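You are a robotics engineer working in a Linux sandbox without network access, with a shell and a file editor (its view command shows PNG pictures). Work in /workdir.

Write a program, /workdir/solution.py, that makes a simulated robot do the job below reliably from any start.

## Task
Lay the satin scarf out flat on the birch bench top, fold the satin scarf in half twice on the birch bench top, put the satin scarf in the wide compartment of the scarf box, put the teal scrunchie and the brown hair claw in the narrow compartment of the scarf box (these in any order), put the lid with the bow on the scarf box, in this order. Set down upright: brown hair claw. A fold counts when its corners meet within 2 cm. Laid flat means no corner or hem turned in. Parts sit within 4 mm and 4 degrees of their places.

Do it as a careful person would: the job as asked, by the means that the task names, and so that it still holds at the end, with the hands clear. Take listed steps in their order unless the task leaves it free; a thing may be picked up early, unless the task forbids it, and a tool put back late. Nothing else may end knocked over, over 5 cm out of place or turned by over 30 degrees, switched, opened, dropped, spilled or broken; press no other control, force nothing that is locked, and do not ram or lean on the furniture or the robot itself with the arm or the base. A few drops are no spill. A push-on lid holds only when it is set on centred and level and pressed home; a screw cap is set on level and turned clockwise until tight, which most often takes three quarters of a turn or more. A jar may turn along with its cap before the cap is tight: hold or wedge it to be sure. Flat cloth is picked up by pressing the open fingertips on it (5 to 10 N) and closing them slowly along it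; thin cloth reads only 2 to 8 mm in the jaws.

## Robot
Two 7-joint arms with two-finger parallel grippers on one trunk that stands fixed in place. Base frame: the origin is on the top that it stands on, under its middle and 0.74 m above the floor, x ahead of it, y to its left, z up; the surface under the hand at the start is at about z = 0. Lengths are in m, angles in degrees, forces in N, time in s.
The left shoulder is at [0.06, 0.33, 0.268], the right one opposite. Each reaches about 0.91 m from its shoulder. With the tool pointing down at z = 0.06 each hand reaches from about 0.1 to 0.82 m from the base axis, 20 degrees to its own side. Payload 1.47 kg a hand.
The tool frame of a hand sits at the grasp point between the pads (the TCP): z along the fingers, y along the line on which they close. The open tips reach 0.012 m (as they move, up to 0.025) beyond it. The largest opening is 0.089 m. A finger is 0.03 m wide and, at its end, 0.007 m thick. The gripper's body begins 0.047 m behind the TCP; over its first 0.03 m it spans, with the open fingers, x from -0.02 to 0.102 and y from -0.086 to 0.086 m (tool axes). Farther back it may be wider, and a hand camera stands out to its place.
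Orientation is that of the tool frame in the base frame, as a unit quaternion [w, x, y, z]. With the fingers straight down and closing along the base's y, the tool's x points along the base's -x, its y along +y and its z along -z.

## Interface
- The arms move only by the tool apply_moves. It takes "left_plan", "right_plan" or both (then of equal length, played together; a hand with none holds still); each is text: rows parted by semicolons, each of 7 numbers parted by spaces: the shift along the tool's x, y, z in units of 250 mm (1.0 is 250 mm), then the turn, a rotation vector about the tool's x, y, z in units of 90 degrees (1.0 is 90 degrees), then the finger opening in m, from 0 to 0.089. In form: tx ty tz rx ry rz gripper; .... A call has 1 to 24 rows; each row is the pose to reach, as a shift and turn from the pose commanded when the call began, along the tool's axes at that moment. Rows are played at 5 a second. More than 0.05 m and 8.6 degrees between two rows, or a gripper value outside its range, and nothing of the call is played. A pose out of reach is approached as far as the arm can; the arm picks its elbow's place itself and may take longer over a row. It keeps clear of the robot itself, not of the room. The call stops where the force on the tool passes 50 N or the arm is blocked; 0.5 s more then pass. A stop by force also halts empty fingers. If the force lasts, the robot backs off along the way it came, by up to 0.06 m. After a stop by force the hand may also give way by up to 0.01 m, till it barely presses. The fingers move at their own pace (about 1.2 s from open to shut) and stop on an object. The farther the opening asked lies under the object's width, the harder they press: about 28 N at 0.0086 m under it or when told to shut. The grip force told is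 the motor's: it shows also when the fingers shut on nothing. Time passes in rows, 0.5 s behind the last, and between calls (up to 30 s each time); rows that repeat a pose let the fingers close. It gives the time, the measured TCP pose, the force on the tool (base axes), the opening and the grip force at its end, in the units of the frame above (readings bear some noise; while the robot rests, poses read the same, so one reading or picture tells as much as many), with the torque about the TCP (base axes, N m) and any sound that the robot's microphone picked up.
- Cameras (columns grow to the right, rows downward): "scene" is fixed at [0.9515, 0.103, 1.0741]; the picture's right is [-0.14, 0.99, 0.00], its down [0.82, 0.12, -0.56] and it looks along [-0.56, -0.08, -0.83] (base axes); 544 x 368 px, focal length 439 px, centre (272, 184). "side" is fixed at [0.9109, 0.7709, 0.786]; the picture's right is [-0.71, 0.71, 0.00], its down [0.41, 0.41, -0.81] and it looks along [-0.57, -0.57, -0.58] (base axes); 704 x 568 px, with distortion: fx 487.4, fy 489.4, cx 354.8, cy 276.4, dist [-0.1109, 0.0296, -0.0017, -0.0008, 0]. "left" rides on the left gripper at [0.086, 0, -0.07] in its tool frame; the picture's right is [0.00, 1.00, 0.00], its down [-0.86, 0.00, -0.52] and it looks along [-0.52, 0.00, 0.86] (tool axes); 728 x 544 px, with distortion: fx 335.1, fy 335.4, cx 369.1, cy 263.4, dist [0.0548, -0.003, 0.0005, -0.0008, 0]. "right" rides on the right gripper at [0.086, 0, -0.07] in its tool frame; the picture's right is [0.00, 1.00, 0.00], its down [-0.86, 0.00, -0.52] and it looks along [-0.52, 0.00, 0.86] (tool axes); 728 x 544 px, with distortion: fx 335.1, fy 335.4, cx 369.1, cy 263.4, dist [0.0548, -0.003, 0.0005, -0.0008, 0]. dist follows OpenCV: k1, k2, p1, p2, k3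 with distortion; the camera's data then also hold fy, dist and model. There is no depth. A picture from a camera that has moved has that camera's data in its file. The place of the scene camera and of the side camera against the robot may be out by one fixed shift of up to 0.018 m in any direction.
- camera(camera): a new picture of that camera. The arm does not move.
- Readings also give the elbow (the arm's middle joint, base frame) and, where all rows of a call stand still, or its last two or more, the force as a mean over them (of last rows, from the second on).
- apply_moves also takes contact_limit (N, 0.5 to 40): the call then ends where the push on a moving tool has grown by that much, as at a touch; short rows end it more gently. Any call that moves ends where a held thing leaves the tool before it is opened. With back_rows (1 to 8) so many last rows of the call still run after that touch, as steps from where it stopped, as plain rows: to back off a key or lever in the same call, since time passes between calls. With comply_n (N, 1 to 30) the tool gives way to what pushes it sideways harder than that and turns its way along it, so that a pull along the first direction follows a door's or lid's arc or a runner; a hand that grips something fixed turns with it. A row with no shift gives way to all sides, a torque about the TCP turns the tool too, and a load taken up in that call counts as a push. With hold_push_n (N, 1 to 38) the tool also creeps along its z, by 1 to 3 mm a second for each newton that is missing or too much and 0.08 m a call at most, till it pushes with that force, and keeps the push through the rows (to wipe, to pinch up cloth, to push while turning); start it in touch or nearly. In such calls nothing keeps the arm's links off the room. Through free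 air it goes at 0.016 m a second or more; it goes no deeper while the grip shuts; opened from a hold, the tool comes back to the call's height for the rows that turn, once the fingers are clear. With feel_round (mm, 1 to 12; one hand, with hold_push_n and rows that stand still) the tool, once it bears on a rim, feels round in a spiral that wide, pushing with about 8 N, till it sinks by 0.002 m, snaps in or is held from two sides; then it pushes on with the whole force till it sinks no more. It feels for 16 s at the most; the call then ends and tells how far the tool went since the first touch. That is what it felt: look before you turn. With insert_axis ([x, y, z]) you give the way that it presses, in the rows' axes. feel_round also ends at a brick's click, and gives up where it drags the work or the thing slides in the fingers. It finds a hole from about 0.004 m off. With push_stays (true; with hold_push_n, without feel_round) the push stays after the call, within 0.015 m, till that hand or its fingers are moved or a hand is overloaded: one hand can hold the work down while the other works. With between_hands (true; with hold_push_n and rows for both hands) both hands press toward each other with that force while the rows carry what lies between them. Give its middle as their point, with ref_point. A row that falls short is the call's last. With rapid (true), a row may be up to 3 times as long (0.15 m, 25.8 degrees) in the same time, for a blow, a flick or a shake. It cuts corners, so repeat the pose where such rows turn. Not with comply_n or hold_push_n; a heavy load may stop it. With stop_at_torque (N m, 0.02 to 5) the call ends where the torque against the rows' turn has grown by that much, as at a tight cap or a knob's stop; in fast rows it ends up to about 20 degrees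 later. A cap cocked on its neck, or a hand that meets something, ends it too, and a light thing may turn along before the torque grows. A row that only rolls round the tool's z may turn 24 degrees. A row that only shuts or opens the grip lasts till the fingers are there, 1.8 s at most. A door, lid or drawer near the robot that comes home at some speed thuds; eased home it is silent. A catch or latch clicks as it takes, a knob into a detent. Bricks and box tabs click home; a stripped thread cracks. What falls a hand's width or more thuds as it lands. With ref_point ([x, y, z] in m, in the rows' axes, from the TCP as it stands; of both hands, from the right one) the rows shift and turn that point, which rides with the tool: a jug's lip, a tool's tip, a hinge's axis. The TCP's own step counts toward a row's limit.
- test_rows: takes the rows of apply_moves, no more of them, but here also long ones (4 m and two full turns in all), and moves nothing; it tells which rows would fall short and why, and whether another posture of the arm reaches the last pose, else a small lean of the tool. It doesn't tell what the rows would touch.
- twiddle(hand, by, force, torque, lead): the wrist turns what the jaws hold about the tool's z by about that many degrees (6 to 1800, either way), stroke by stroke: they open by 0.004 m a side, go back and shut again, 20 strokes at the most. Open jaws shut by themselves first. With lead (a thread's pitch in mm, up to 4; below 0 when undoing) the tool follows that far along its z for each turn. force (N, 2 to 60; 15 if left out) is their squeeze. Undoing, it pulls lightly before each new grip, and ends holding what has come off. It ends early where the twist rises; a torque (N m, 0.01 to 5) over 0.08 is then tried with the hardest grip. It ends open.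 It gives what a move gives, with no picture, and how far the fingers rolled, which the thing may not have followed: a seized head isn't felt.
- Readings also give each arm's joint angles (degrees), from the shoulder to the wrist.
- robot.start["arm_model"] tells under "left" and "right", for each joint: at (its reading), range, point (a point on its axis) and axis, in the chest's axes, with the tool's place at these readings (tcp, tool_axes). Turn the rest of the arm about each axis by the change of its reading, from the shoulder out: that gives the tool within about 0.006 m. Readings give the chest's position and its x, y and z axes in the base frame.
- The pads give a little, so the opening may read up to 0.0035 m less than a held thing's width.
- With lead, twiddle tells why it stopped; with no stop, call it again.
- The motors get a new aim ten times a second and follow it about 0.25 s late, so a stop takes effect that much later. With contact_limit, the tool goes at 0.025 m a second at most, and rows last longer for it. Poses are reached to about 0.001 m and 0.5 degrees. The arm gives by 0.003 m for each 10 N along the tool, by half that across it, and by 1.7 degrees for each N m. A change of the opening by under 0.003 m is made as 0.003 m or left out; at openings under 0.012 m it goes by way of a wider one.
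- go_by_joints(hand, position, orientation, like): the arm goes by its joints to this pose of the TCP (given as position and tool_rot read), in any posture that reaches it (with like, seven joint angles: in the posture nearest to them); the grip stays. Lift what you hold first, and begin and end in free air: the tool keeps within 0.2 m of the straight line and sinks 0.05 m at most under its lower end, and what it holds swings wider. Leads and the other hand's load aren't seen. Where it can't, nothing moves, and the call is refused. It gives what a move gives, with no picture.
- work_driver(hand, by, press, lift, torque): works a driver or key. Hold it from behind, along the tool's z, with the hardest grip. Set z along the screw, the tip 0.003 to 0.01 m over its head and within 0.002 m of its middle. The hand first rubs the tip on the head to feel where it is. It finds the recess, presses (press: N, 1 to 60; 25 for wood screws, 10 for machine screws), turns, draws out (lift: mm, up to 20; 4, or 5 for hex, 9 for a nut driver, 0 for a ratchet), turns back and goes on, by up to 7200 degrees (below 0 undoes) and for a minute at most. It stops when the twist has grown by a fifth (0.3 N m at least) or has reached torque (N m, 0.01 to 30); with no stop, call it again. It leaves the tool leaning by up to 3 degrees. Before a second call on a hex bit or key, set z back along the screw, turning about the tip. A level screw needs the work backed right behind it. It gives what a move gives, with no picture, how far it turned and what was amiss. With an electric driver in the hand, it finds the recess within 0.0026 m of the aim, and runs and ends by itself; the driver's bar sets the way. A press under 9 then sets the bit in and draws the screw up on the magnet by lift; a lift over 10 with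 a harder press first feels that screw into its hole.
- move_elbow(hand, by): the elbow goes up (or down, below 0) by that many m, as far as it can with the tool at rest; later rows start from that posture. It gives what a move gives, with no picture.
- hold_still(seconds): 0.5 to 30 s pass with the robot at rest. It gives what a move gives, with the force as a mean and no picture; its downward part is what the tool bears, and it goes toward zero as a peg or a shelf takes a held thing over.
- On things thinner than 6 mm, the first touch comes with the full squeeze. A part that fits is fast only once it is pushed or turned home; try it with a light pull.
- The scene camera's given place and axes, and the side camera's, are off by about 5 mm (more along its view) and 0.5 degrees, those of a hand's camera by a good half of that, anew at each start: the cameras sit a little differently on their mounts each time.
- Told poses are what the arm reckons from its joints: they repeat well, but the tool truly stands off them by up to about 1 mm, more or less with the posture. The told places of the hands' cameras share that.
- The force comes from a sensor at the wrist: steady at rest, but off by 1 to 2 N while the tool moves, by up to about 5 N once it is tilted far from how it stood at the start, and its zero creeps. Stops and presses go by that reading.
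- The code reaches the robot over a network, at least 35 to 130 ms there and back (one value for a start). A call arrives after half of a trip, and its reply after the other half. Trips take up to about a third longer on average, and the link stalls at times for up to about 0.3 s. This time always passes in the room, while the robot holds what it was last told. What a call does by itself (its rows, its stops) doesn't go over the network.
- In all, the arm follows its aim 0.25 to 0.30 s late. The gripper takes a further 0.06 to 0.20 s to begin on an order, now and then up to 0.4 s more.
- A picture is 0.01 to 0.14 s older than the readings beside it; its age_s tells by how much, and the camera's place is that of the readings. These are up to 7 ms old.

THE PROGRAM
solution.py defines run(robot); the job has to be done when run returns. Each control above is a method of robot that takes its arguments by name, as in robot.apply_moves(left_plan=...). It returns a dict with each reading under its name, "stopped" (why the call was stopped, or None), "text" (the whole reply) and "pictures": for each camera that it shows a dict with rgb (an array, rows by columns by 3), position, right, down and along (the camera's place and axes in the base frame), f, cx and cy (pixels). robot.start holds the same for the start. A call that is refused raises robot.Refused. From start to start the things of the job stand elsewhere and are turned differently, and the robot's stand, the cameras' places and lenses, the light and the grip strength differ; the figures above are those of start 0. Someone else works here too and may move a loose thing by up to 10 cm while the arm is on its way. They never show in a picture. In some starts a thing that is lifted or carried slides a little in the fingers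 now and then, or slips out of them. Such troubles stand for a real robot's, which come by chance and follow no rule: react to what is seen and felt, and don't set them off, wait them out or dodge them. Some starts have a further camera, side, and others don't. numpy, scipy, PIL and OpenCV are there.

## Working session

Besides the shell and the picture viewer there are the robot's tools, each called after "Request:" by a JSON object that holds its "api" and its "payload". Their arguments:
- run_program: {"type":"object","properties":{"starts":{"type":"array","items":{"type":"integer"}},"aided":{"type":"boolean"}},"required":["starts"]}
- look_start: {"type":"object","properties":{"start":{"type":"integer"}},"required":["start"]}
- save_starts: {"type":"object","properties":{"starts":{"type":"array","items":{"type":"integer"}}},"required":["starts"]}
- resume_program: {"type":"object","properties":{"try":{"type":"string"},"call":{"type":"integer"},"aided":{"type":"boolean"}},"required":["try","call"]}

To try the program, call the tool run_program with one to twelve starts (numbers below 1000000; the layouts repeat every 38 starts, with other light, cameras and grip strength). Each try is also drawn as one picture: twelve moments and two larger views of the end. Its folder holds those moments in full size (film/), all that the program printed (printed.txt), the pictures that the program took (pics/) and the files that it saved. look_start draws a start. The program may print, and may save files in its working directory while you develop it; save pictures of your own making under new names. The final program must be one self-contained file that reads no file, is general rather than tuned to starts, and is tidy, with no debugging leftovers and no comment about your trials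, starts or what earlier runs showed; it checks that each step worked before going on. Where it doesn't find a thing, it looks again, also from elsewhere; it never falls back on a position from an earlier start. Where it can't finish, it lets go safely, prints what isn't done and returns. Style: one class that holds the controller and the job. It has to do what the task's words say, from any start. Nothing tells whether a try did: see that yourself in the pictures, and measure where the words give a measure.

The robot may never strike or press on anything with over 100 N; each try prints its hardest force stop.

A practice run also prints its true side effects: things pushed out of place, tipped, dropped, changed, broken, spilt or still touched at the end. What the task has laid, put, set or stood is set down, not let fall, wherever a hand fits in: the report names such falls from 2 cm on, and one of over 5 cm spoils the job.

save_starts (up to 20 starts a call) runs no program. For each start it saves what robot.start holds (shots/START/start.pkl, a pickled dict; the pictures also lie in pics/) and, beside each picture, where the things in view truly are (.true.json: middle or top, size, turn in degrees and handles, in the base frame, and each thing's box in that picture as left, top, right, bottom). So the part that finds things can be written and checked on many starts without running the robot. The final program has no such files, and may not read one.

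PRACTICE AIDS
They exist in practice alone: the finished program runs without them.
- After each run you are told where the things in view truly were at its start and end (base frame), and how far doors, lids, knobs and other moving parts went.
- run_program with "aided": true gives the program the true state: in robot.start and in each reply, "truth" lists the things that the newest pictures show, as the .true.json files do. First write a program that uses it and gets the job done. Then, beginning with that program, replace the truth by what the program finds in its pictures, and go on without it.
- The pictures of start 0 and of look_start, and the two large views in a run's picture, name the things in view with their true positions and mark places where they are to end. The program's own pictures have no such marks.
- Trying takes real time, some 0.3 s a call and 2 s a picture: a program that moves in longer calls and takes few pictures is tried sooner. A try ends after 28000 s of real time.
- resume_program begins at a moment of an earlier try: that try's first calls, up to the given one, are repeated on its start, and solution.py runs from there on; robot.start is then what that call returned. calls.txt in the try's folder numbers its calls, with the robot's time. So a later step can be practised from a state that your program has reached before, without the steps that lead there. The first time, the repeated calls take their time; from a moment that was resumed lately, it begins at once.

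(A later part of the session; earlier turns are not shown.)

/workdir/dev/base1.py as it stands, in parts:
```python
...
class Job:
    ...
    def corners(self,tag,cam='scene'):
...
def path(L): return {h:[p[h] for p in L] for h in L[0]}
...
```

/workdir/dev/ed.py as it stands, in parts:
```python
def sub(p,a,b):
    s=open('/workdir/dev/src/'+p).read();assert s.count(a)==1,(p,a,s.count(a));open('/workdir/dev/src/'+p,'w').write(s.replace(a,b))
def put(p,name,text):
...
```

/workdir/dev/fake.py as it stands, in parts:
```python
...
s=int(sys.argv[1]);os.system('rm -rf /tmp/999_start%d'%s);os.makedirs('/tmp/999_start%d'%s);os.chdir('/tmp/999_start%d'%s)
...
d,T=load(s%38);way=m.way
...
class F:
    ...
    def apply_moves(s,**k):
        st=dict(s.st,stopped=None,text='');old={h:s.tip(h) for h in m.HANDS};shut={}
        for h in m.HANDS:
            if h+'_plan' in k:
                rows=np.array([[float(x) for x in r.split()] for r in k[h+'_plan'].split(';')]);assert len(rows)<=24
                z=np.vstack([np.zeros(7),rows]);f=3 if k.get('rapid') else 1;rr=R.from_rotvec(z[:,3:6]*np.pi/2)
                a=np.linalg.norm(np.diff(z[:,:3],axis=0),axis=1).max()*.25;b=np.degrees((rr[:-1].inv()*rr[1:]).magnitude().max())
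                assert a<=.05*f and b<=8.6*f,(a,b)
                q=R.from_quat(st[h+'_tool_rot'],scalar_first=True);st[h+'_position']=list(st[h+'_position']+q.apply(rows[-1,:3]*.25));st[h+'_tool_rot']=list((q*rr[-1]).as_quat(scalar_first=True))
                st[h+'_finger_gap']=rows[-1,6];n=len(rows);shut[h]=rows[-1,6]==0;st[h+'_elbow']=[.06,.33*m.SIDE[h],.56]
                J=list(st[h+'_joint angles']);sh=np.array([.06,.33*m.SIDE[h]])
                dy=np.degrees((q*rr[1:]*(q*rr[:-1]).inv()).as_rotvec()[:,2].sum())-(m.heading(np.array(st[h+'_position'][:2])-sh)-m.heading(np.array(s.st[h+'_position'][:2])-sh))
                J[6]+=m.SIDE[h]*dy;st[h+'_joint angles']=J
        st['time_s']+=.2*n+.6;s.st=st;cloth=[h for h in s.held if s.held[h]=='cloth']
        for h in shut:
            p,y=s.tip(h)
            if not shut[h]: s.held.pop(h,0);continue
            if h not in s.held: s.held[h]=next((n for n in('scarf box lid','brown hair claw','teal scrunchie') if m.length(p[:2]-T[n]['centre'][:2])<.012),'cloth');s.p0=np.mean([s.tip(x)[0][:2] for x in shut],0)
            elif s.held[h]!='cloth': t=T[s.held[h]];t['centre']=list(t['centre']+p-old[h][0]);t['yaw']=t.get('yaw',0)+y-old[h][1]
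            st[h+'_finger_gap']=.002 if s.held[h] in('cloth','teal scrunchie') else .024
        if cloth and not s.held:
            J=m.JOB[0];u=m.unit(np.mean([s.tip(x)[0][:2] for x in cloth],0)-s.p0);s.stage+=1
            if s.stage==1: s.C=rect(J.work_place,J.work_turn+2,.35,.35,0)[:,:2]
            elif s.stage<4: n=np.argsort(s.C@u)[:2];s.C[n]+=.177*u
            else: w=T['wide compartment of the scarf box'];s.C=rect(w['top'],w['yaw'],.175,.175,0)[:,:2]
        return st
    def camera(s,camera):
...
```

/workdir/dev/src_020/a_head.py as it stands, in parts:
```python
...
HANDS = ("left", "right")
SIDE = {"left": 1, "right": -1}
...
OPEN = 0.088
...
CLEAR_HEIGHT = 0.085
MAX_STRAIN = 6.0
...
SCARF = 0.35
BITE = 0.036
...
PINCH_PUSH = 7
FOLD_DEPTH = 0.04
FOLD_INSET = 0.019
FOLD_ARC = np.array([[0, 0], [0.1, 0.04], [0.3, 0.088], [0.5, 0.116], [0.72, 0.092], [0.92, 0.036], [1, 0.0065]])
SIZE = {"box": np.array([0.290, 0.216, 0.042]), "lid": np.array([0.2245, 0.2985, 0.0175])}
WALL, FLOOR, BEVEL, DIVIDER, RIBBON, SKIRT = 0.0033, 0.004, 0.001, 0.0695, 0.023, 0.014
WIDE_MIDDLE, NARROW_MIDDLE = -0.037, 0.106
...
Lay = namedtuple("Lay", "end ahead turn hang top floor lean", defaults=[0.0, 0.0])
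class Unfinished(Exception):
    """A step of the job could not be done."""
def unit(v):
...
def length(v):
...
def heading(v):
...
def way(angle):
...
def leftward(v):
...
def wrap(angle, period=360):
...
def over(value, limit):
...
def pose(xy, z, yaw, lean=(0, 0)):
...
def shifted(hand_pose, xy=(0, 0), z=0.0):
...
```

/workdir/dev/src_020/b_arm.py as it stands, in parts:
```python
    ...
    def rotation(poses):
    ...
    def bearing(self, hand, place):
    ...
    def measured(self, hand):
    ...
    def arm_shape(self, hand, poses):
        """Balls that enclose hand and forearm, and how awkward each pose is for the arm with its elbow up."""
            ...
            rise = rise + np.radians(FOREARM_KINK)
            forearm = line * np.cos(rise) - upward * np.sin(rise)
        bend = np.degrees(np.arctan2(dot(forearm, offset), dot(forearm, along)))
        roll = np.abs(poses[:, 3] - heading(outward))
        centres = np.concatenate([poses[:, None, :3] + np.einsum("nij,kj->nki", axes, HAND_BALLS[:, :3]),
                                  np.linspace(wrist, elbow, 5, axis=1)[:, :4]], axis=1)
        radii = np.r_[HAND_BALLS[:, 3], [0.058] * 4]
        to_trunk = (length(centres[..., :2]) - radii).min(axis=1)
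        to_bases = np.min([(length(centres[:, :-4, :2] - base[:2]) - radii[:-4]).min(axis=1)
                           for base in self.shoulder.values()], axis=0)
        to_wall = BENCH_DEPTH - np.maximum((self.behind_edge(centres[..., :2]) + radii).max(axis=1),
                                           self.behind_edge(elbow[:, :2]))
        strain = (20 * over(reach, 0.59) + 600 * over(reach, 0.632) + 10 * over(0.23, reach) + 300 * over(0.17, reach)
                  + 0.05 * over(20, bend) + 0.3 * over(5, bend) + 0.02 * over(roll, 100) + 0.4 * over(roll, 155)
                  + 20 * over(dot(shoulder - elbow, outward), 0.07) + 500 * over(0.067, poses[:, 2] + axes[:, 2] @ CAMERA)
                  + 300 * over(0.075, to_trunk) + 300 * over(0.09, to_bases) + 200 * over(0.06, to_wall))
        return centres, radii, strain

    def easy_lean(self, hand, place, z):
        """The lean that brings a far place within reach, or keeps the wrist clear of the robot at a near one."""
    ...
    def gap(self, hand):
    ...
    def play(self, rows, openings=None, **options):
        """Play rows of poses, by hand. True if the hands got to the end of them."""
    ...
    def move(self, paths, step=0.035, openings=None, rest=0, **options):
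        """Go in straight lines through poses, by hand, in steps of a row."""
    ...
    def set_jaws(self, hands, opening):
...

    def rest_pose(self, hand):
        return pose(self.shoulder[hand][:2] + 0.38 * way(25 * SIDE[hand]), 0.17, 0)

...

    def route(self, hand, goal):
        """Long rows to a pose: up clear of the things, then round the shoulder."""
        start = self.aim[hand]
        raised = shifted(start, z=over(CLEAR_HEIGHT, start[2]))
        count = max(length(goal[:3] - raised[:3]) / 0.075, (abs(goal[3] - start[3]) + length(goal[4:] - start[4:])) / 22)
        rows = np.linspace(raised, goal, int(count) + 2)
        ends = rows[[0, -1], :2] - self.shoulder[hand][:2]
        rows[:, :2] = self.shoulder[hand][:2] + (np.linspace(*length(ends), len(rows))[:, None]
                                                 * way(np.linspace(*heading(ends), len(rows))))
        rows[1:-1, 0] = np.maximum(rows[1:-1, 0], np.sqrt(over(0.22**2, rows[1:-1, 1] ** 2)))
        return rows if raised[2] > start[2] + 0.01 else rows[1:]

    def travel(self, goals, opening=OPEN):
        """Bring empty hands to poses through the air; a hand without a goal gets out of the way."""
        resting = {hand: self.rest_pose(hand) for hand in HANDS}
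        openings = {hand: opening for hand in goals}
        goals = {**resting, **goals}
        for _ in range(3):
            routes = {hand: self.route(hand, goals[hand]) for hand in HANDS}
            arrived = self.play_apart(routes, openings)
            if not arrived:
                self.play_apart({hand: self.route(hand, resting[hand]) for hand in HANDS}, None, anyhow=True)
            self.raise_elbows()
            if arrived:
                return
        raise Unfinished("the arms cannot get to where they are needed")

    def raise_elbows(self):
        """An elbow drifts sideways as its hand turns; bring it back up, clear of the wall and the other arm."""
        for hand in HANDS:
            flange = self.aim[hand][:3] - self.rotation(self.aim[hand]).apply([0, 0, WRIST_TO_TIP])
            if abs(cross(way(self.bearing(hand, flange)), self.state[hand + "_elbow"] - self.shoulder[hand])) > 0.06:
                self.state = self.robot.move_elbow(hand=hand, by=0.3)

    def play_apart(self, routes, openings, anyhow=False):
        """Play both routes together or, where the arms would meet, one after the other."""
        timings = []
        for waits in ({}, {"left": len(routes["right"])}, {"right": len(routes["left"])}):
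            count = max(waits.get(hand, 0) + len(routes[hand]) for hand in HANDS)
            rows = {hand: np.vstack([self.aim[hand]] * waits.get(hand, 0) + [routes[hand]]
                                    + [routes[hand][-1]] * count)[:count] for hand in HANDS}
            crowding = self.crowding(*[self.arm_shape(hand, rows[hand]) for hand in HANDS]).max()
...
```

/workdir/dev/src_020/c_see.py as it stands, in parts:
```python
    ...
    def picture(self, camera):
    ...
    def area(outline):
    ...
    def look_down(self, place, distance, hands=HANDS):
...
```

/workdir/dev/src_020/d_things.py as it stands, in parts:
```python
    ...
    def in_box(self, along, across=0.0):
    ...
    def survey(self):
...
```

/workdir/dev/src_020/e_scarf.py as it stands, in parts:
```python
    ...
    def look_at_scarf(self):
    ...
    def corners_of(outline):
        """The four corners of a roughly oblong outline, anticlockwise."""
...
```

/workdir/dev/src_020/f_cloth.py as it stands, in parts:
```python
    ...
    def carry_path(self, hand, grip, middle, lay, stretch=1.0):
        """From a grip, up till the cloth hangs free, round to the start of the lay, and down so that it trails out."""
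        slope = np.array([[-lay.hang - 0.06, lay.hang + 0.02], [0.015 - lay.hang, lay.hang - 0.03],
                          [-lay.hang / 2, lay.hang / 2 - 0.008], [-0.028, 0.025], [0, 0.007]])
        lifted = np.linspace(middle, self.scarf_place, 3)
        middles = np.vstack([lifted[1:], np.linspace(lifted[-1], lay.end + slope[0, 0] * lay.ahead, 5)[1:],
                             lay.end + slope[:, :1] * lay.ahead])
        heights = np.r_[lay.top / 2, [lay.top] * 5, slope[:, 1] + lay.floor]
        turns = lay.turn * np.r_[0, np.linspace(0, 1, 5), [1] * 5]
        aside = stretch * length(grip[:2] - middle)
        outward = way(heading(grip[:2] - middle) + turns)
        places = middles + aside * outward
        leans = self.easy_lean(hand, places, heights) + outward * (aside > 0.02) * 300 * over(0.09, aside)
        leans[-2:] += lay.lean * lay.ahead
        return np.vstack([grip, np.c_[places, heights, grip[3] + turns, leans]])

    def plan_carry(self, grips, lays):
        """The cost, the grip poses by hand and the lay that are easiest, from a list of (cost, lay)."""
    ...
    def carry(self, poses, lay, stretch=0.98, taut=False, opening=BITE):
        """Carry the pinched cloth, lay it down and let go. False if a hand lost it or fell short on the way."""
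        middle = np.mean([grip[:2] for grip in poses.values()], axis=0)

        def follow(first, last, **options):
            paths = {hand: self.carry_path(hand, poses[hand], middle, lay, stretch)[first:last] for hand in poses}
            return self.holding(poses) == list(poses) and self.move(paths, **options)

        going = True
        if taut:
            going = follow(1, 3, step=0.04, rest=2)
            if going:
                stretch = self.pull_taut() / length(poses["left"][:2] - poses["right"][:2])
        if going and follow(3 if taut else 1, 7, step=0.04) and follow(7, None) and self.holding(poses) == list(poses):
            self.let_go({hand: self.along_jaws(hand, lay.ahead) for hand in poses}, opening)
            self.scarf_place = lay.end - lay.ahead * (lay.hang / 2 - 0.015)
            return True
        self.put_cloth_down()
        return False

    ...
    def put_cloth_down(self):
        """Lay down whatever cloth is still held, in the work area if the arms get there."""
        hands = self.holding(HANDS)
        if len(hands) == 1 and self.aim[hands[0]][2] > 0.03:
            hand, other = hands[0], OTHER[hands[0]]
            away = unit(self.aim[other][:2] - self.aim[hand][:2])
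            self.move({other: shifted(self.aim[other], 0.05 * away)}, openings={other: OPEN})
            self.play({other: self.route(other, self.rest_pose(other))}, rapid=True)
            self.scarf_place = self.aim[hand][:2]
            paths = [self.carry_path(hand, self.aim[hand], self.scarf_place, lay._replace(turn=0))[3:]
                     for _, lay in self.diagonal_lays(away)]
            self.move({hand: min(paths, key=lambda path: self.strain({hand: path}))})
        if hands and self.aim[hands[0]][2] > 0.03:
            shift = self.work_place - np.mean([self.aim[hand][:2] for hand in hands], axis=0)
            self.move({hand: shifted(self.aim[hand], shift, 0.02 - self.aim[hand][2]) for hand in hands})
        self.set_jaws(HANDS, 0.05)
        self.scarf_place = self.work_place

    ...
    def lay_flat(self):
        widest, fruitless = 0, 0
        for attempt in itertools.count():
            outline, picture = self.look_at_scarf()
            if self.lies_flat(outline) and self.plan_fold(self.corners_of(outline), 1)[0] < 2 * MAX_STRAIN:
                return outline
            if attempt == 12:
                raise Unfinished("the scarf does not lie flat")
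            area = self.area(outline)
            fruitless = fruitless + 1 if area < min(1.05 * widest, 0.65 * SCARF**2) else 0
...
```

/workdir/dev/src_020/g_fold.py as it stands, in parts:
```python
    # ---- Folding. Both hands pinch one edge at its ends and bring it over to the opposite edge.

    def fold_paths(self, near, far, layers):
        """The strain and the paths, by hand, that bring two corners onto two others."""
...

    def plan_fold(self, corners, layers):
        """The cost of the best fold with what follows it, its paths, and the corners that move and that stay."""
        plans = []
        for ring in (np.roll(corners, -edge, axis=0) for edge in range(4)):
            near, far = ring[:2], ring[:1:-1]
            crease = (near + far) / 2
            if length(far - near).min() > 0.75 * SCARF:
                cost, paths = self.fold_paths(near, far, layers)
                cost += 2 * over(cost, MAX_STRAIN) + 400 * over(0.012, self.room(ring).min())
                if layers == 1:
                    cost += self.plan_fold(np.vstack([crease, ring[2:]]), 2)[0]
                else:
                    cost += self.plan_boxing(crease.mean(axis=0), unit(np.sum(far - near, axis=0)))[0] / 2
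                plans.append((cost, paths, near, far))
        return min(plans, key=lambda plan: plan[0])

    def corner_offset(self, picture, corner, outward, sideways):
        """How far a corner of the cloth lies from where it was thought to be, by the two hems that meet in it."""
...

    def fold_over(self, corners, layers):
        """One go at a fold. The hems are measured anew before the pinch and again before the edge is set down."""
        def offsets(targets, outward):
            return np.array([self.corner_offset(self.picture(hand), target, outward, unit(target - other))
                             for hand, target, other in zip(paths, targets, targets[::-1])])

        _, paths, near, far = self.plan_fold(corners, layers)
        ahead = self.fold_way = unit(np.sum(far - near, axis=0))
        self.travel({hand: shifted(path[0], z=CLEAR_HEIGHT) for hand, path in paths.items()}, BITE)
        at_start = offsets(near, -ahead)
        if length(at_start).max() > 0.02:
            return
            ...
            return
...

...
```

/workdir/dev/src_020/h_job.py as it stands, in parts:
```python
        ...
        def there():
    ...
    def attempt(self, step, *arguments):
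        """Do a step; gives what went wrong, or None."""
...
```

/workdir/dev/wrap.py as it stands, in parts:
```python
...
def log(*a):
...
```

```bash
cd /workdir/dev; cat > /tmp/p.py <<'E'
import sys,re;sys.path.insert(0,'/workdir/dev')
from ed import *
sub('a_head.py','GIVE = ','REST_JOINTS = [-25, -15, 0, 138, 0, 56]\nGIVE = ')
sub('a_head.py','''FOLD_DEPTH = 0.04
FOLD_INSET = 0.019
FOLD_ARC = np.array([[0, 0], [0.1, 0.04], [0.3, 0.088], [0.5, 0.116], [0.72, 0.092], [0.92, 0.036], [1, 0.0065]])
''','''FOLD_INSET = {1: 0.05, 2: 0.025}
CREASE_DEPTH = 0.03
''')
sub('b_arm.py','''        to_bases = np.min([(length(centres[:, :-4, :2] - base[:2]) - radii[:-4]).min(axis=1)
                           for base in self.shoulder.values()], axis=0)
''','''        girth = radii[:-4] + 0.05 * (centres[:, :-4, 2] > 0.17)
        to_bases = np.min([(length(centres[:, :-4, :2] - base[:2]) - girth).min(axis=1)
                           for base in self.shoulder.values()], axis=0)
''')
put('b_arm.py','rest_pose','''
    def rest_pose(self, hand, roll=0.0):
        return pose(self.shoulder[hand][:2] + 0.38 * way(25 * SIDE[hand]), 0.12, 25 * SIDE[hand] + roll)
''')
put('b_arm.py','route','''
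    def route(self, hand, goal):
        """Long rows to a pose: up clear of the things, then round the shoulder."""
        def leg(start, end):
            count = max(length(end[:3] - start[:3]) / 0.075, (abs(end[3] - start[3]) + length(end[4:] - start[4:])) / 22)
            return np.linspace(start, end, int(count) + 2)

        rise = self.aim[hand][None]
        if rise[0, 2] < CLEAR_HEIGHT - 0.01:
            place = rise[0, :2]
            rise = leg(rise[0], pose(place, CLEAR_HEIGHT, rise[0, 3], self.easy_lean(hand, place, CLEAR_HEIGHT)))
        rows = leg(rise[-1], goal)
        ends = rows[[0, -1], :2] - self.shoulder[hand][:2]
        rows[:, :2] = self.shoulder[hand][:2] + (np.linspace(*length(ends), len(rows))[:, None]
                                                 * way(np.linspace(*heading(ends), len(rows))))
        rows[1:-1, 0] = np.maximum(rows[1:-1, 0], np.sqrt(over(0.22**2, rows[1:-1, 1] ** 2)))
        return np.vstack([rise[1:], rows[1:]])
''')
put('b_arm.py','travel','''
    def travel(self, goals, opening=OPEN):
        """Bring empty hands to poses through the air; a hand without a goal gets out of the way."""
        openings = {hand: opening for hand in goals}
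        goals = {hand: goals.get(hand, self.rest_pose(hand)) for hand in HANDS}
        for tolerated in (1, MAX_STRAIN, np.inf):
            if not any(map(self.wound_up, HANDS)) and self.play_apart(goals, openings, tolerated):
                return
            self.withdraw({hand: self.rest_pose(hand, goal[3] - self.bearing(hand, goal)) for hand, goal in goals.items()})
        raise Unfinished("the arms cannot get to where they are needed")

    def wound_up(self, hand):
        joints = self.state[hand + "_joint angles"]
        return max(abs(joints[2]), abs(joints[4])) > 85 or joints[5] < 0

    def withdraw(self, goals):
        """Bring both hands to poses at the side; an arm that is stuck or wound up goes by its joints."""
        self.play_apart(goals)
        for hand, goal in goals.items():
            if length(self.aim[hand][:3] - goal[:3]) > 0.02:
                self.play({hand: self.route(hand, goal)}, rapid=True)
        for hand, goal in goals.items():
            if self.wound_up(hand) or length(self.aim[hand][:3] - goal[:3]) > 0.02:
                self.state = self.robot.go_by_joints(
                    hand=hand, position=shifted(goal, z=0.08)[:3].tolist(),
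                    orientation=np.roll(self.rotation(goal).as_quat(), 1).tolist(),
                    like=REST_JOINTS + [float(SIDE[hand] * (goal[3] - self.bearing(hand, goal)))])
                self.aim[hand] = self.measured(hand)
''')
put('b_arm.py','play_apart','''
    def play_apart(self, goals, openings=None, tolerated=np.inf):
        """Go to both goals together or, where the arms would meet, one after the other. True if the hands got there."""
        routes, timings = {hand: self.route(hand, goals[hand]) for hand in HANDS}, []
        for waits in ({}, {"left": len(routes["right"])}, {"right": len(routes["left"])}):
            count = max(waits.get(hand, 0) + len(routes[hand]) for hand in HANDS)
            rows = {hand: np.vstack([self.aim[hand]] * waits.get(hand, 0) + [routes[hand]]
                                    + [routes[hand][-1]] * count)[:count] for hand in HANDS}
            crowding = self.crowding(*[self.arm_shape(hand, rows[hand]) for hand in HANDS])
            timings.append((crowding.max() - crowding[-1] + 0.7 * bool(waits), rows))
        crowding, rows = min(timings, key=lambda timing: timing[0])
        if crowding > tolerated:
            return False
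        arrived = self.play(rows, openings, rapid=True)
        self.raise_elbows()
        return arrived
''')
sub('f_cloth.py','return np.vstack([grip, np.c_[places','return np.vstack([grip, shifted(grip, z=CLEAR_HEIGHT), np.c_[places')
sub('f_cloth.py','follow(1, 3, step=0.04, rest=2)','follow(2, 4, step=0.04, rest=2)')
sub('f_cloth.py','follow(3 if taut else 1, 7, step=0.04) and follow(7, None)','follow(4 if taut else 2, 8, step=0.04) and follow(8, None)')
sub('f_cloth.py','lay._replace(turn=0))[3:]','lay._replace(turn=0))[4:]')
sub('f_cloth.py','''            if self.lies_flat(outline) and self.plan_fold(self.corners_of(outline), 1)[0] < 2 * MAX_STRAIN:''','''            if self.lies_flat(outline) and self.plan_fold(self.corners_of(outline), 1)[0] < 2 * MAX_STRAIN:''')
for m in('fold_paths','corner_offset','pay_out'): put('g_fold.py',m,'')
sub('g_fold.py','Both hands pinch one edge at its ends and bring it over to the opposite edge.','Both hands lift the scarf by its middle line, so that its halves hang together, and lay it down so.')
put('g_fold.py','plan_fold','''
    def plan_fold(self, corners, layers):
        """The cost, the grip poses by hand and the lay of the easiest fold that halves a long side."""
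        plans = []
        for ring in (np.roll(corners, edge, axis=0) for edge in range(4)):
            near, far = ring[:2], ring[:1:-1]
            if length(far - near).min() > 0.75 * SCARF:
                ends, across = (near + far) / 2, unit(np.sum(far - near, axis=0))
                places = ends + FOLD_INSET[layers] * unit(ends[::-1] - ends)
                lays = []
                for ahead in way(self.work_turn + np.arange(0, 360, 90)):
                    turn = wrap(heading(ahead) - heading(across), 180)
                    lays.append((0.02 * abs(turn), Lay(self.work_place + 0.07 * ahead, ahead, turn, 0.16, 0.19, lean=15)))
                plans.append(self.plan_carry({hand: (place, across) for hand, place in zip(HANDS, places)}, lays))
        return min(plans, key=lambda plan: plan[0])
''')
put('g_fold.py','fold_over','''
    def fold_over(self, corners, layers):
        _, poses, lay = self.plan_fold(corners, layers)
        self.fold_way = -lay.ahead
        self.pinch(poses, BITE, push=5 + 3 * layers)
        if min(map(self.gap, poses)) > 0.0012 * layers:
            self.carry(poses, lay, stretch=0.99)
        else:
            self.move({hand: shifted(poses[hand], z=0.004) for hand in poses})
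            self.set_jaws(poses, BITE)
''')
E
python3 /tmp/p.py; cat src/g_fold.py | head -30
cat > e13.py <<'E'

JOB=[]
def mm(v): return str(np.int32(np.round(np.array(v)*1e3)).tolist()).replace(',','')
class Dev(ScarfJob):
    def tc(s): return np.array(s.robot.T['satin scarf']['own_corners'])
    def errs(s): return np.sort([length(a-b) for a,b in itertools.combinations(s.tc(),2)])
    def snap(s,tag,u):
        C=s.tc()[s.I,:2];C=C-C.mean(0);log('SNAP',tag,mm(C@u),mm(C@leftward(u)),'z',mm(s.robot.T['satin scarf']['top_z']))
    def lies_flat(s,o):
        log('flat?',round(s.area(o)/.1225,2));r=super().lies_flat(o)
        if not r and s.robot.t>170: raise Unfinished('cap')
        return r
    def withdraw(s,g): log('NOTE wd#%d'%s.robot.n,*[h for h in HANDS if s.wound_up(h)]);super().withdraw(g)
    def pinch(s,poses,*a,**k):
        r=super().pinch(poses,*a,**k)
        if len(r)<len(poses) or 'push' in k: log('HELD',*['%.1f'%(s.gap(h)*1e3) for h in poses])
        return r
    def close(s,tag,d=.22): s.look_down(s.robot.T['satin scarf']['centre'][:2],d);log('TAG',s.robot.n,tag)
    def let_go(s,*a):
        if hasattr(s,'I'): s.picture('scene');log('TAG',s.robot.n,'down')
        super().let_go(*a)
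    def fold_over(s,corners,layers):
        c,P,lay=s.plan_fold(corners,layers);u=way(heading(lay.ahead)-lay.turn);C=s.tc()[:,:2];C=C-C.mean(0);top=C@u<0
        if layers==1: s.I=np.argsort(2*(C@leftward(u)>0)+~top);s.tops=top
        else: s.I=np.argsort(2*~top+(s.tops!=top))
        M=np.mean([p[:2] for p in P.values()],0)
        log('FOLD',layers,'t=%.0f #%d'%(s.robot.t,s.robot.n),int(heading(lay.ahead)),int(lay.turn),'%.1f'%c,'off',mm((M-s.tc()[:,:2].mean(0))@u));s.snap('flat',u)
        if layers==2 and s.one:
            c,P,lay=min((s.plan_carry({h:(M,u)},[(0,lay)]) for h in HANDS),key=lambda p:p[0]);s.fold_way=-lay.ahead
            if s.pinch(P,BITE,push=11): s.carry(P,lay)
        else: super().fold_over(corners,layers)
    def is_folded(s,o,n):
        r=super().is_folded(o,n);c=s.corners_of(o)
        if n: log('ERR',n,r,mm(s.errs()[[1,5][n-1]]),mm(length(c-np.roll(c,1,0))),round(s.area(o)*2**n/.1225,2));return s.errs()[[1,5][n-1]]<.06
        return r
    def fold(s,o,n):
        try: return super().fold(o,n)
        finally: s.snap('free',s.fold_way);s.close('fold%d'%n,.32-.05*n)
    def xfer(s,v,box):
        outline=s.look_at_scarf()[0];corners=s.corners_of(outline);sides=np.roll(corners,-1,axis=0)-corners;inward=s.fold_way
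        if v==2: inward=leftward(inward)*np.sign(leftward(inward)@(s.tc()[:,:2].mean(0)-corners.mean(0)))
        edge=np.argmax(leftward(sides)@inward);u=leftward(unit(sides[edge]));M=corners[edge]+sides[edge]/2
        depth,bite,sw=((.03,.04,1),(.045,.04,1),(.03,.04,1),(.035,.036,0))[v]
        mid,tn=(s.in_box(WIDE_MIDDLE),s.places['box'][3]) if box else (s.work_place,s.work_turn)
        lays=[(.003*abs(wrap(heading(-a)-heading(u))),Lay(mid+.066*a,a,wrap(heading(-a)-heading(u)),.155,.23,.007*box,10)) for a in way(tn+np.arange(0,360,90))]
        c,poses,lay=s.plan_carry({'left':(M+depth*u,u)},lays);log('XFER',v,box,'#%d'%s.robot.n,round(float(c),1),int(lay.turn));s.snap('before',u)
        if s.pinch(poses,bite,floor=.001,sweep=u*sw,push=10):
            s.carry(poses,lay,opening=.016);s.fold_way=way(heading(s.fold_way)+lay.turn);u=-lay.ahead
        s.close('xfer%d'%v);s.snap('after',u);log('ERR 3',mm(s.errs()[5]))
def main(robot,start):
    j=Dev(robot);JOB.append(j);k=start//38;j.one=k%2;FOLD_INSET[1]=(.03,.06)[k//2%2]
    j.survey()
    for _ in range(3):
        if j.attempt(j.make_room) is None: break
    j.fold(j.fold(j.lay_flat(),1),2);j.xfer(k%4,0)
    if j.errs()[5]<.05: j.xfer((k+1+k//4)%4,1)
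E
sed -i 's/            elif s.stage<4: n=np.argsort.*/            elif s.stage<4: s.C=rect(J.work_place,m.heading(J.fold_way),.175,.35\/(s.stage-1),0)[:,:2]/; s/        return st$/            T["satin scarf"]["own_corners"]=np.c_[s.C[[[0,1,2,3],[0,0,3,3],[0]*4][min(s.stage-1,2)]],[0]*4].tolist()\n        return st/; s/=.002 if s.held/=.003 if s.held/' fake.py; ./mk.sh e13.py; python3 fake.py 23; python3 fake.py 41
```

```text
    # ---- Folding. Both hands lift the scarf by its middle line, so that its halves hang together, and lay it down so.

    def plan_fold(self, corners, layers):
        """The cost, the grip poses by hand and the lay of the easiest fold that halves a long side."""
        plans = []
        for ring in (np.roll(corners, edge, axis=0) for edge in range(4)):
            near, far = ring[:2], ring[:1:-1]
            if length(far - near).min() > 0.75 * SCARF:
                ends, across = (near + far) / 2, unit(np.sum(far - near, axis=0))
                places = ends + FOLD_INSET[layers] * unit(ends[::-1] - ends)
                lays = []
                for ahead in way(self.work_turn + np.arange(0, 360, 90)):
                    turn = wrap(heading(ahead) - heading(across), 180)
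                    lays.append((0.02 * abs(turn), Lay(self.work_place + 0.07 * ahead, ahead, turn, 0.16, 0.19, lean=15)))
                plans.append(self.plan_carry({hand: (place, across) for hand, place in zip(HANDS, places)}, lays))
        return min(plans, key=lambda plan: plan[0])

    def fold_over(self, corners, layers):
        _, poses, lay = self.plan_fold(corners, layers)
        self.fold_way = -lay.ahead
        self.pinch(poses, BITE, push=5 + 3 * layers)
        if min(map(self.gap, poses)) > 0.0012 * layers:
            self.carry(poses, lay, stretch=0.99)
        else:
            self.move({hand: shifted(poses[hand], z=0.004) for hand in poses})
            self.set_jaws(poses, BITE)

    def is_folded(self, outline, times):
        """Whether the outline is the oblong of a scarf folded so many times."""
        if times == 0:
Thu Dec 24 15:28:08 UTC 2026
flat? 0.25 flat? 1.0 FOLD 1 t=66 #50 -45 -1 3.0 off 0 ERR 1 True 0 [177 351 175 350] 1.0 FOLD 2 t=87 #66 -135 0 4.4 off 0 NOTE wd#78 ERR 2 True 0 [176 176 176 175] 1.0 XFER 0 0 #85 0.1 0 ERR 3 0 XFER 1 1 #107 0.1 0 ERR 3 0 END t=162 wall=9 
flat? 0.25 flat? 1.0 FOLD 1 t=49 #37 -90 -1 0.9 off 0 ERR 1 True 0 [178 351 176 351] 1.0 FOLD 2 t=70 #53 0 0 3.5 off 0 ERR 2 True 0 [175 175 178 176] 1.0 XFER 1 0 #71 0.0 0 ERR 3 0 XFER 2 1 #87 0.1 0 ERR 3 0 END t=132 wall=7 
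```

```bash
cd /workdir/dev; ls /workdir/runs | tail -3; tail -12 /workdir/solution.py; python3 fake.py 90
```

```text
020_start81
020_start89
020_start98
        lays=[(.003*abs(wrap(heading(-a)-heading(u))),Lay(mid+.066*a,a,wrap(heading(-a)-heading(u)),.155,.23,.007*box,10)) for a in way(tn+np.arange(0,360,90))]
        c,poses,lay=s.plan_carry({'left':(M+depth*u,u)},lays);log('XFER',v,box,'#%d'%s.robot.n,round(float(c),1),int(lay.turn));s.snap('before',u)
        if s.pinch(poses,bite,floor=.001,sweep=u*sw,push=10):
            s.carry(poses,lay,opening=.016);s.fold_way=way(heading(s.fold_way)+lay.turn);u=-lay.ahead
        s.close('xfer%d'%v);s.snap('after',u);log('ERR 3',mm(s.errs()[5]))
def main(robot,start):
    j=Dev(robot);JOB.append(j);k=start//38;j.one=k%2;FOLD_INSET[1]=(.03,.06)[k//2%2]
    j.survey()
    for _ in range(3):
        if j.attempt(j.make_room) is None: break
    j.fold(j.fold(j.lay_flat(),1),2);j.xfer(k%4,0)
    if j.errs()[5]<.05: j.xfer((k+1+k//4)%4,1)
flat? 0.25 flat? 1.0 FOLD 1 t=66 #49 -135 -2 1.6 off 0 ERR 1 True 0 [351 176 351 178] 1.0 FOLD 2 t=87 #65 135 0 3.7 off 1 NOTE wd#77 ERR 2 True 0 [177 175 175 176] 1.0 XFER 2 0 #84 0.0 0 ERR 3 0 XFER 3 1 #100 0.1 0 ERR 3 0 END t=154 wall=7 
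```

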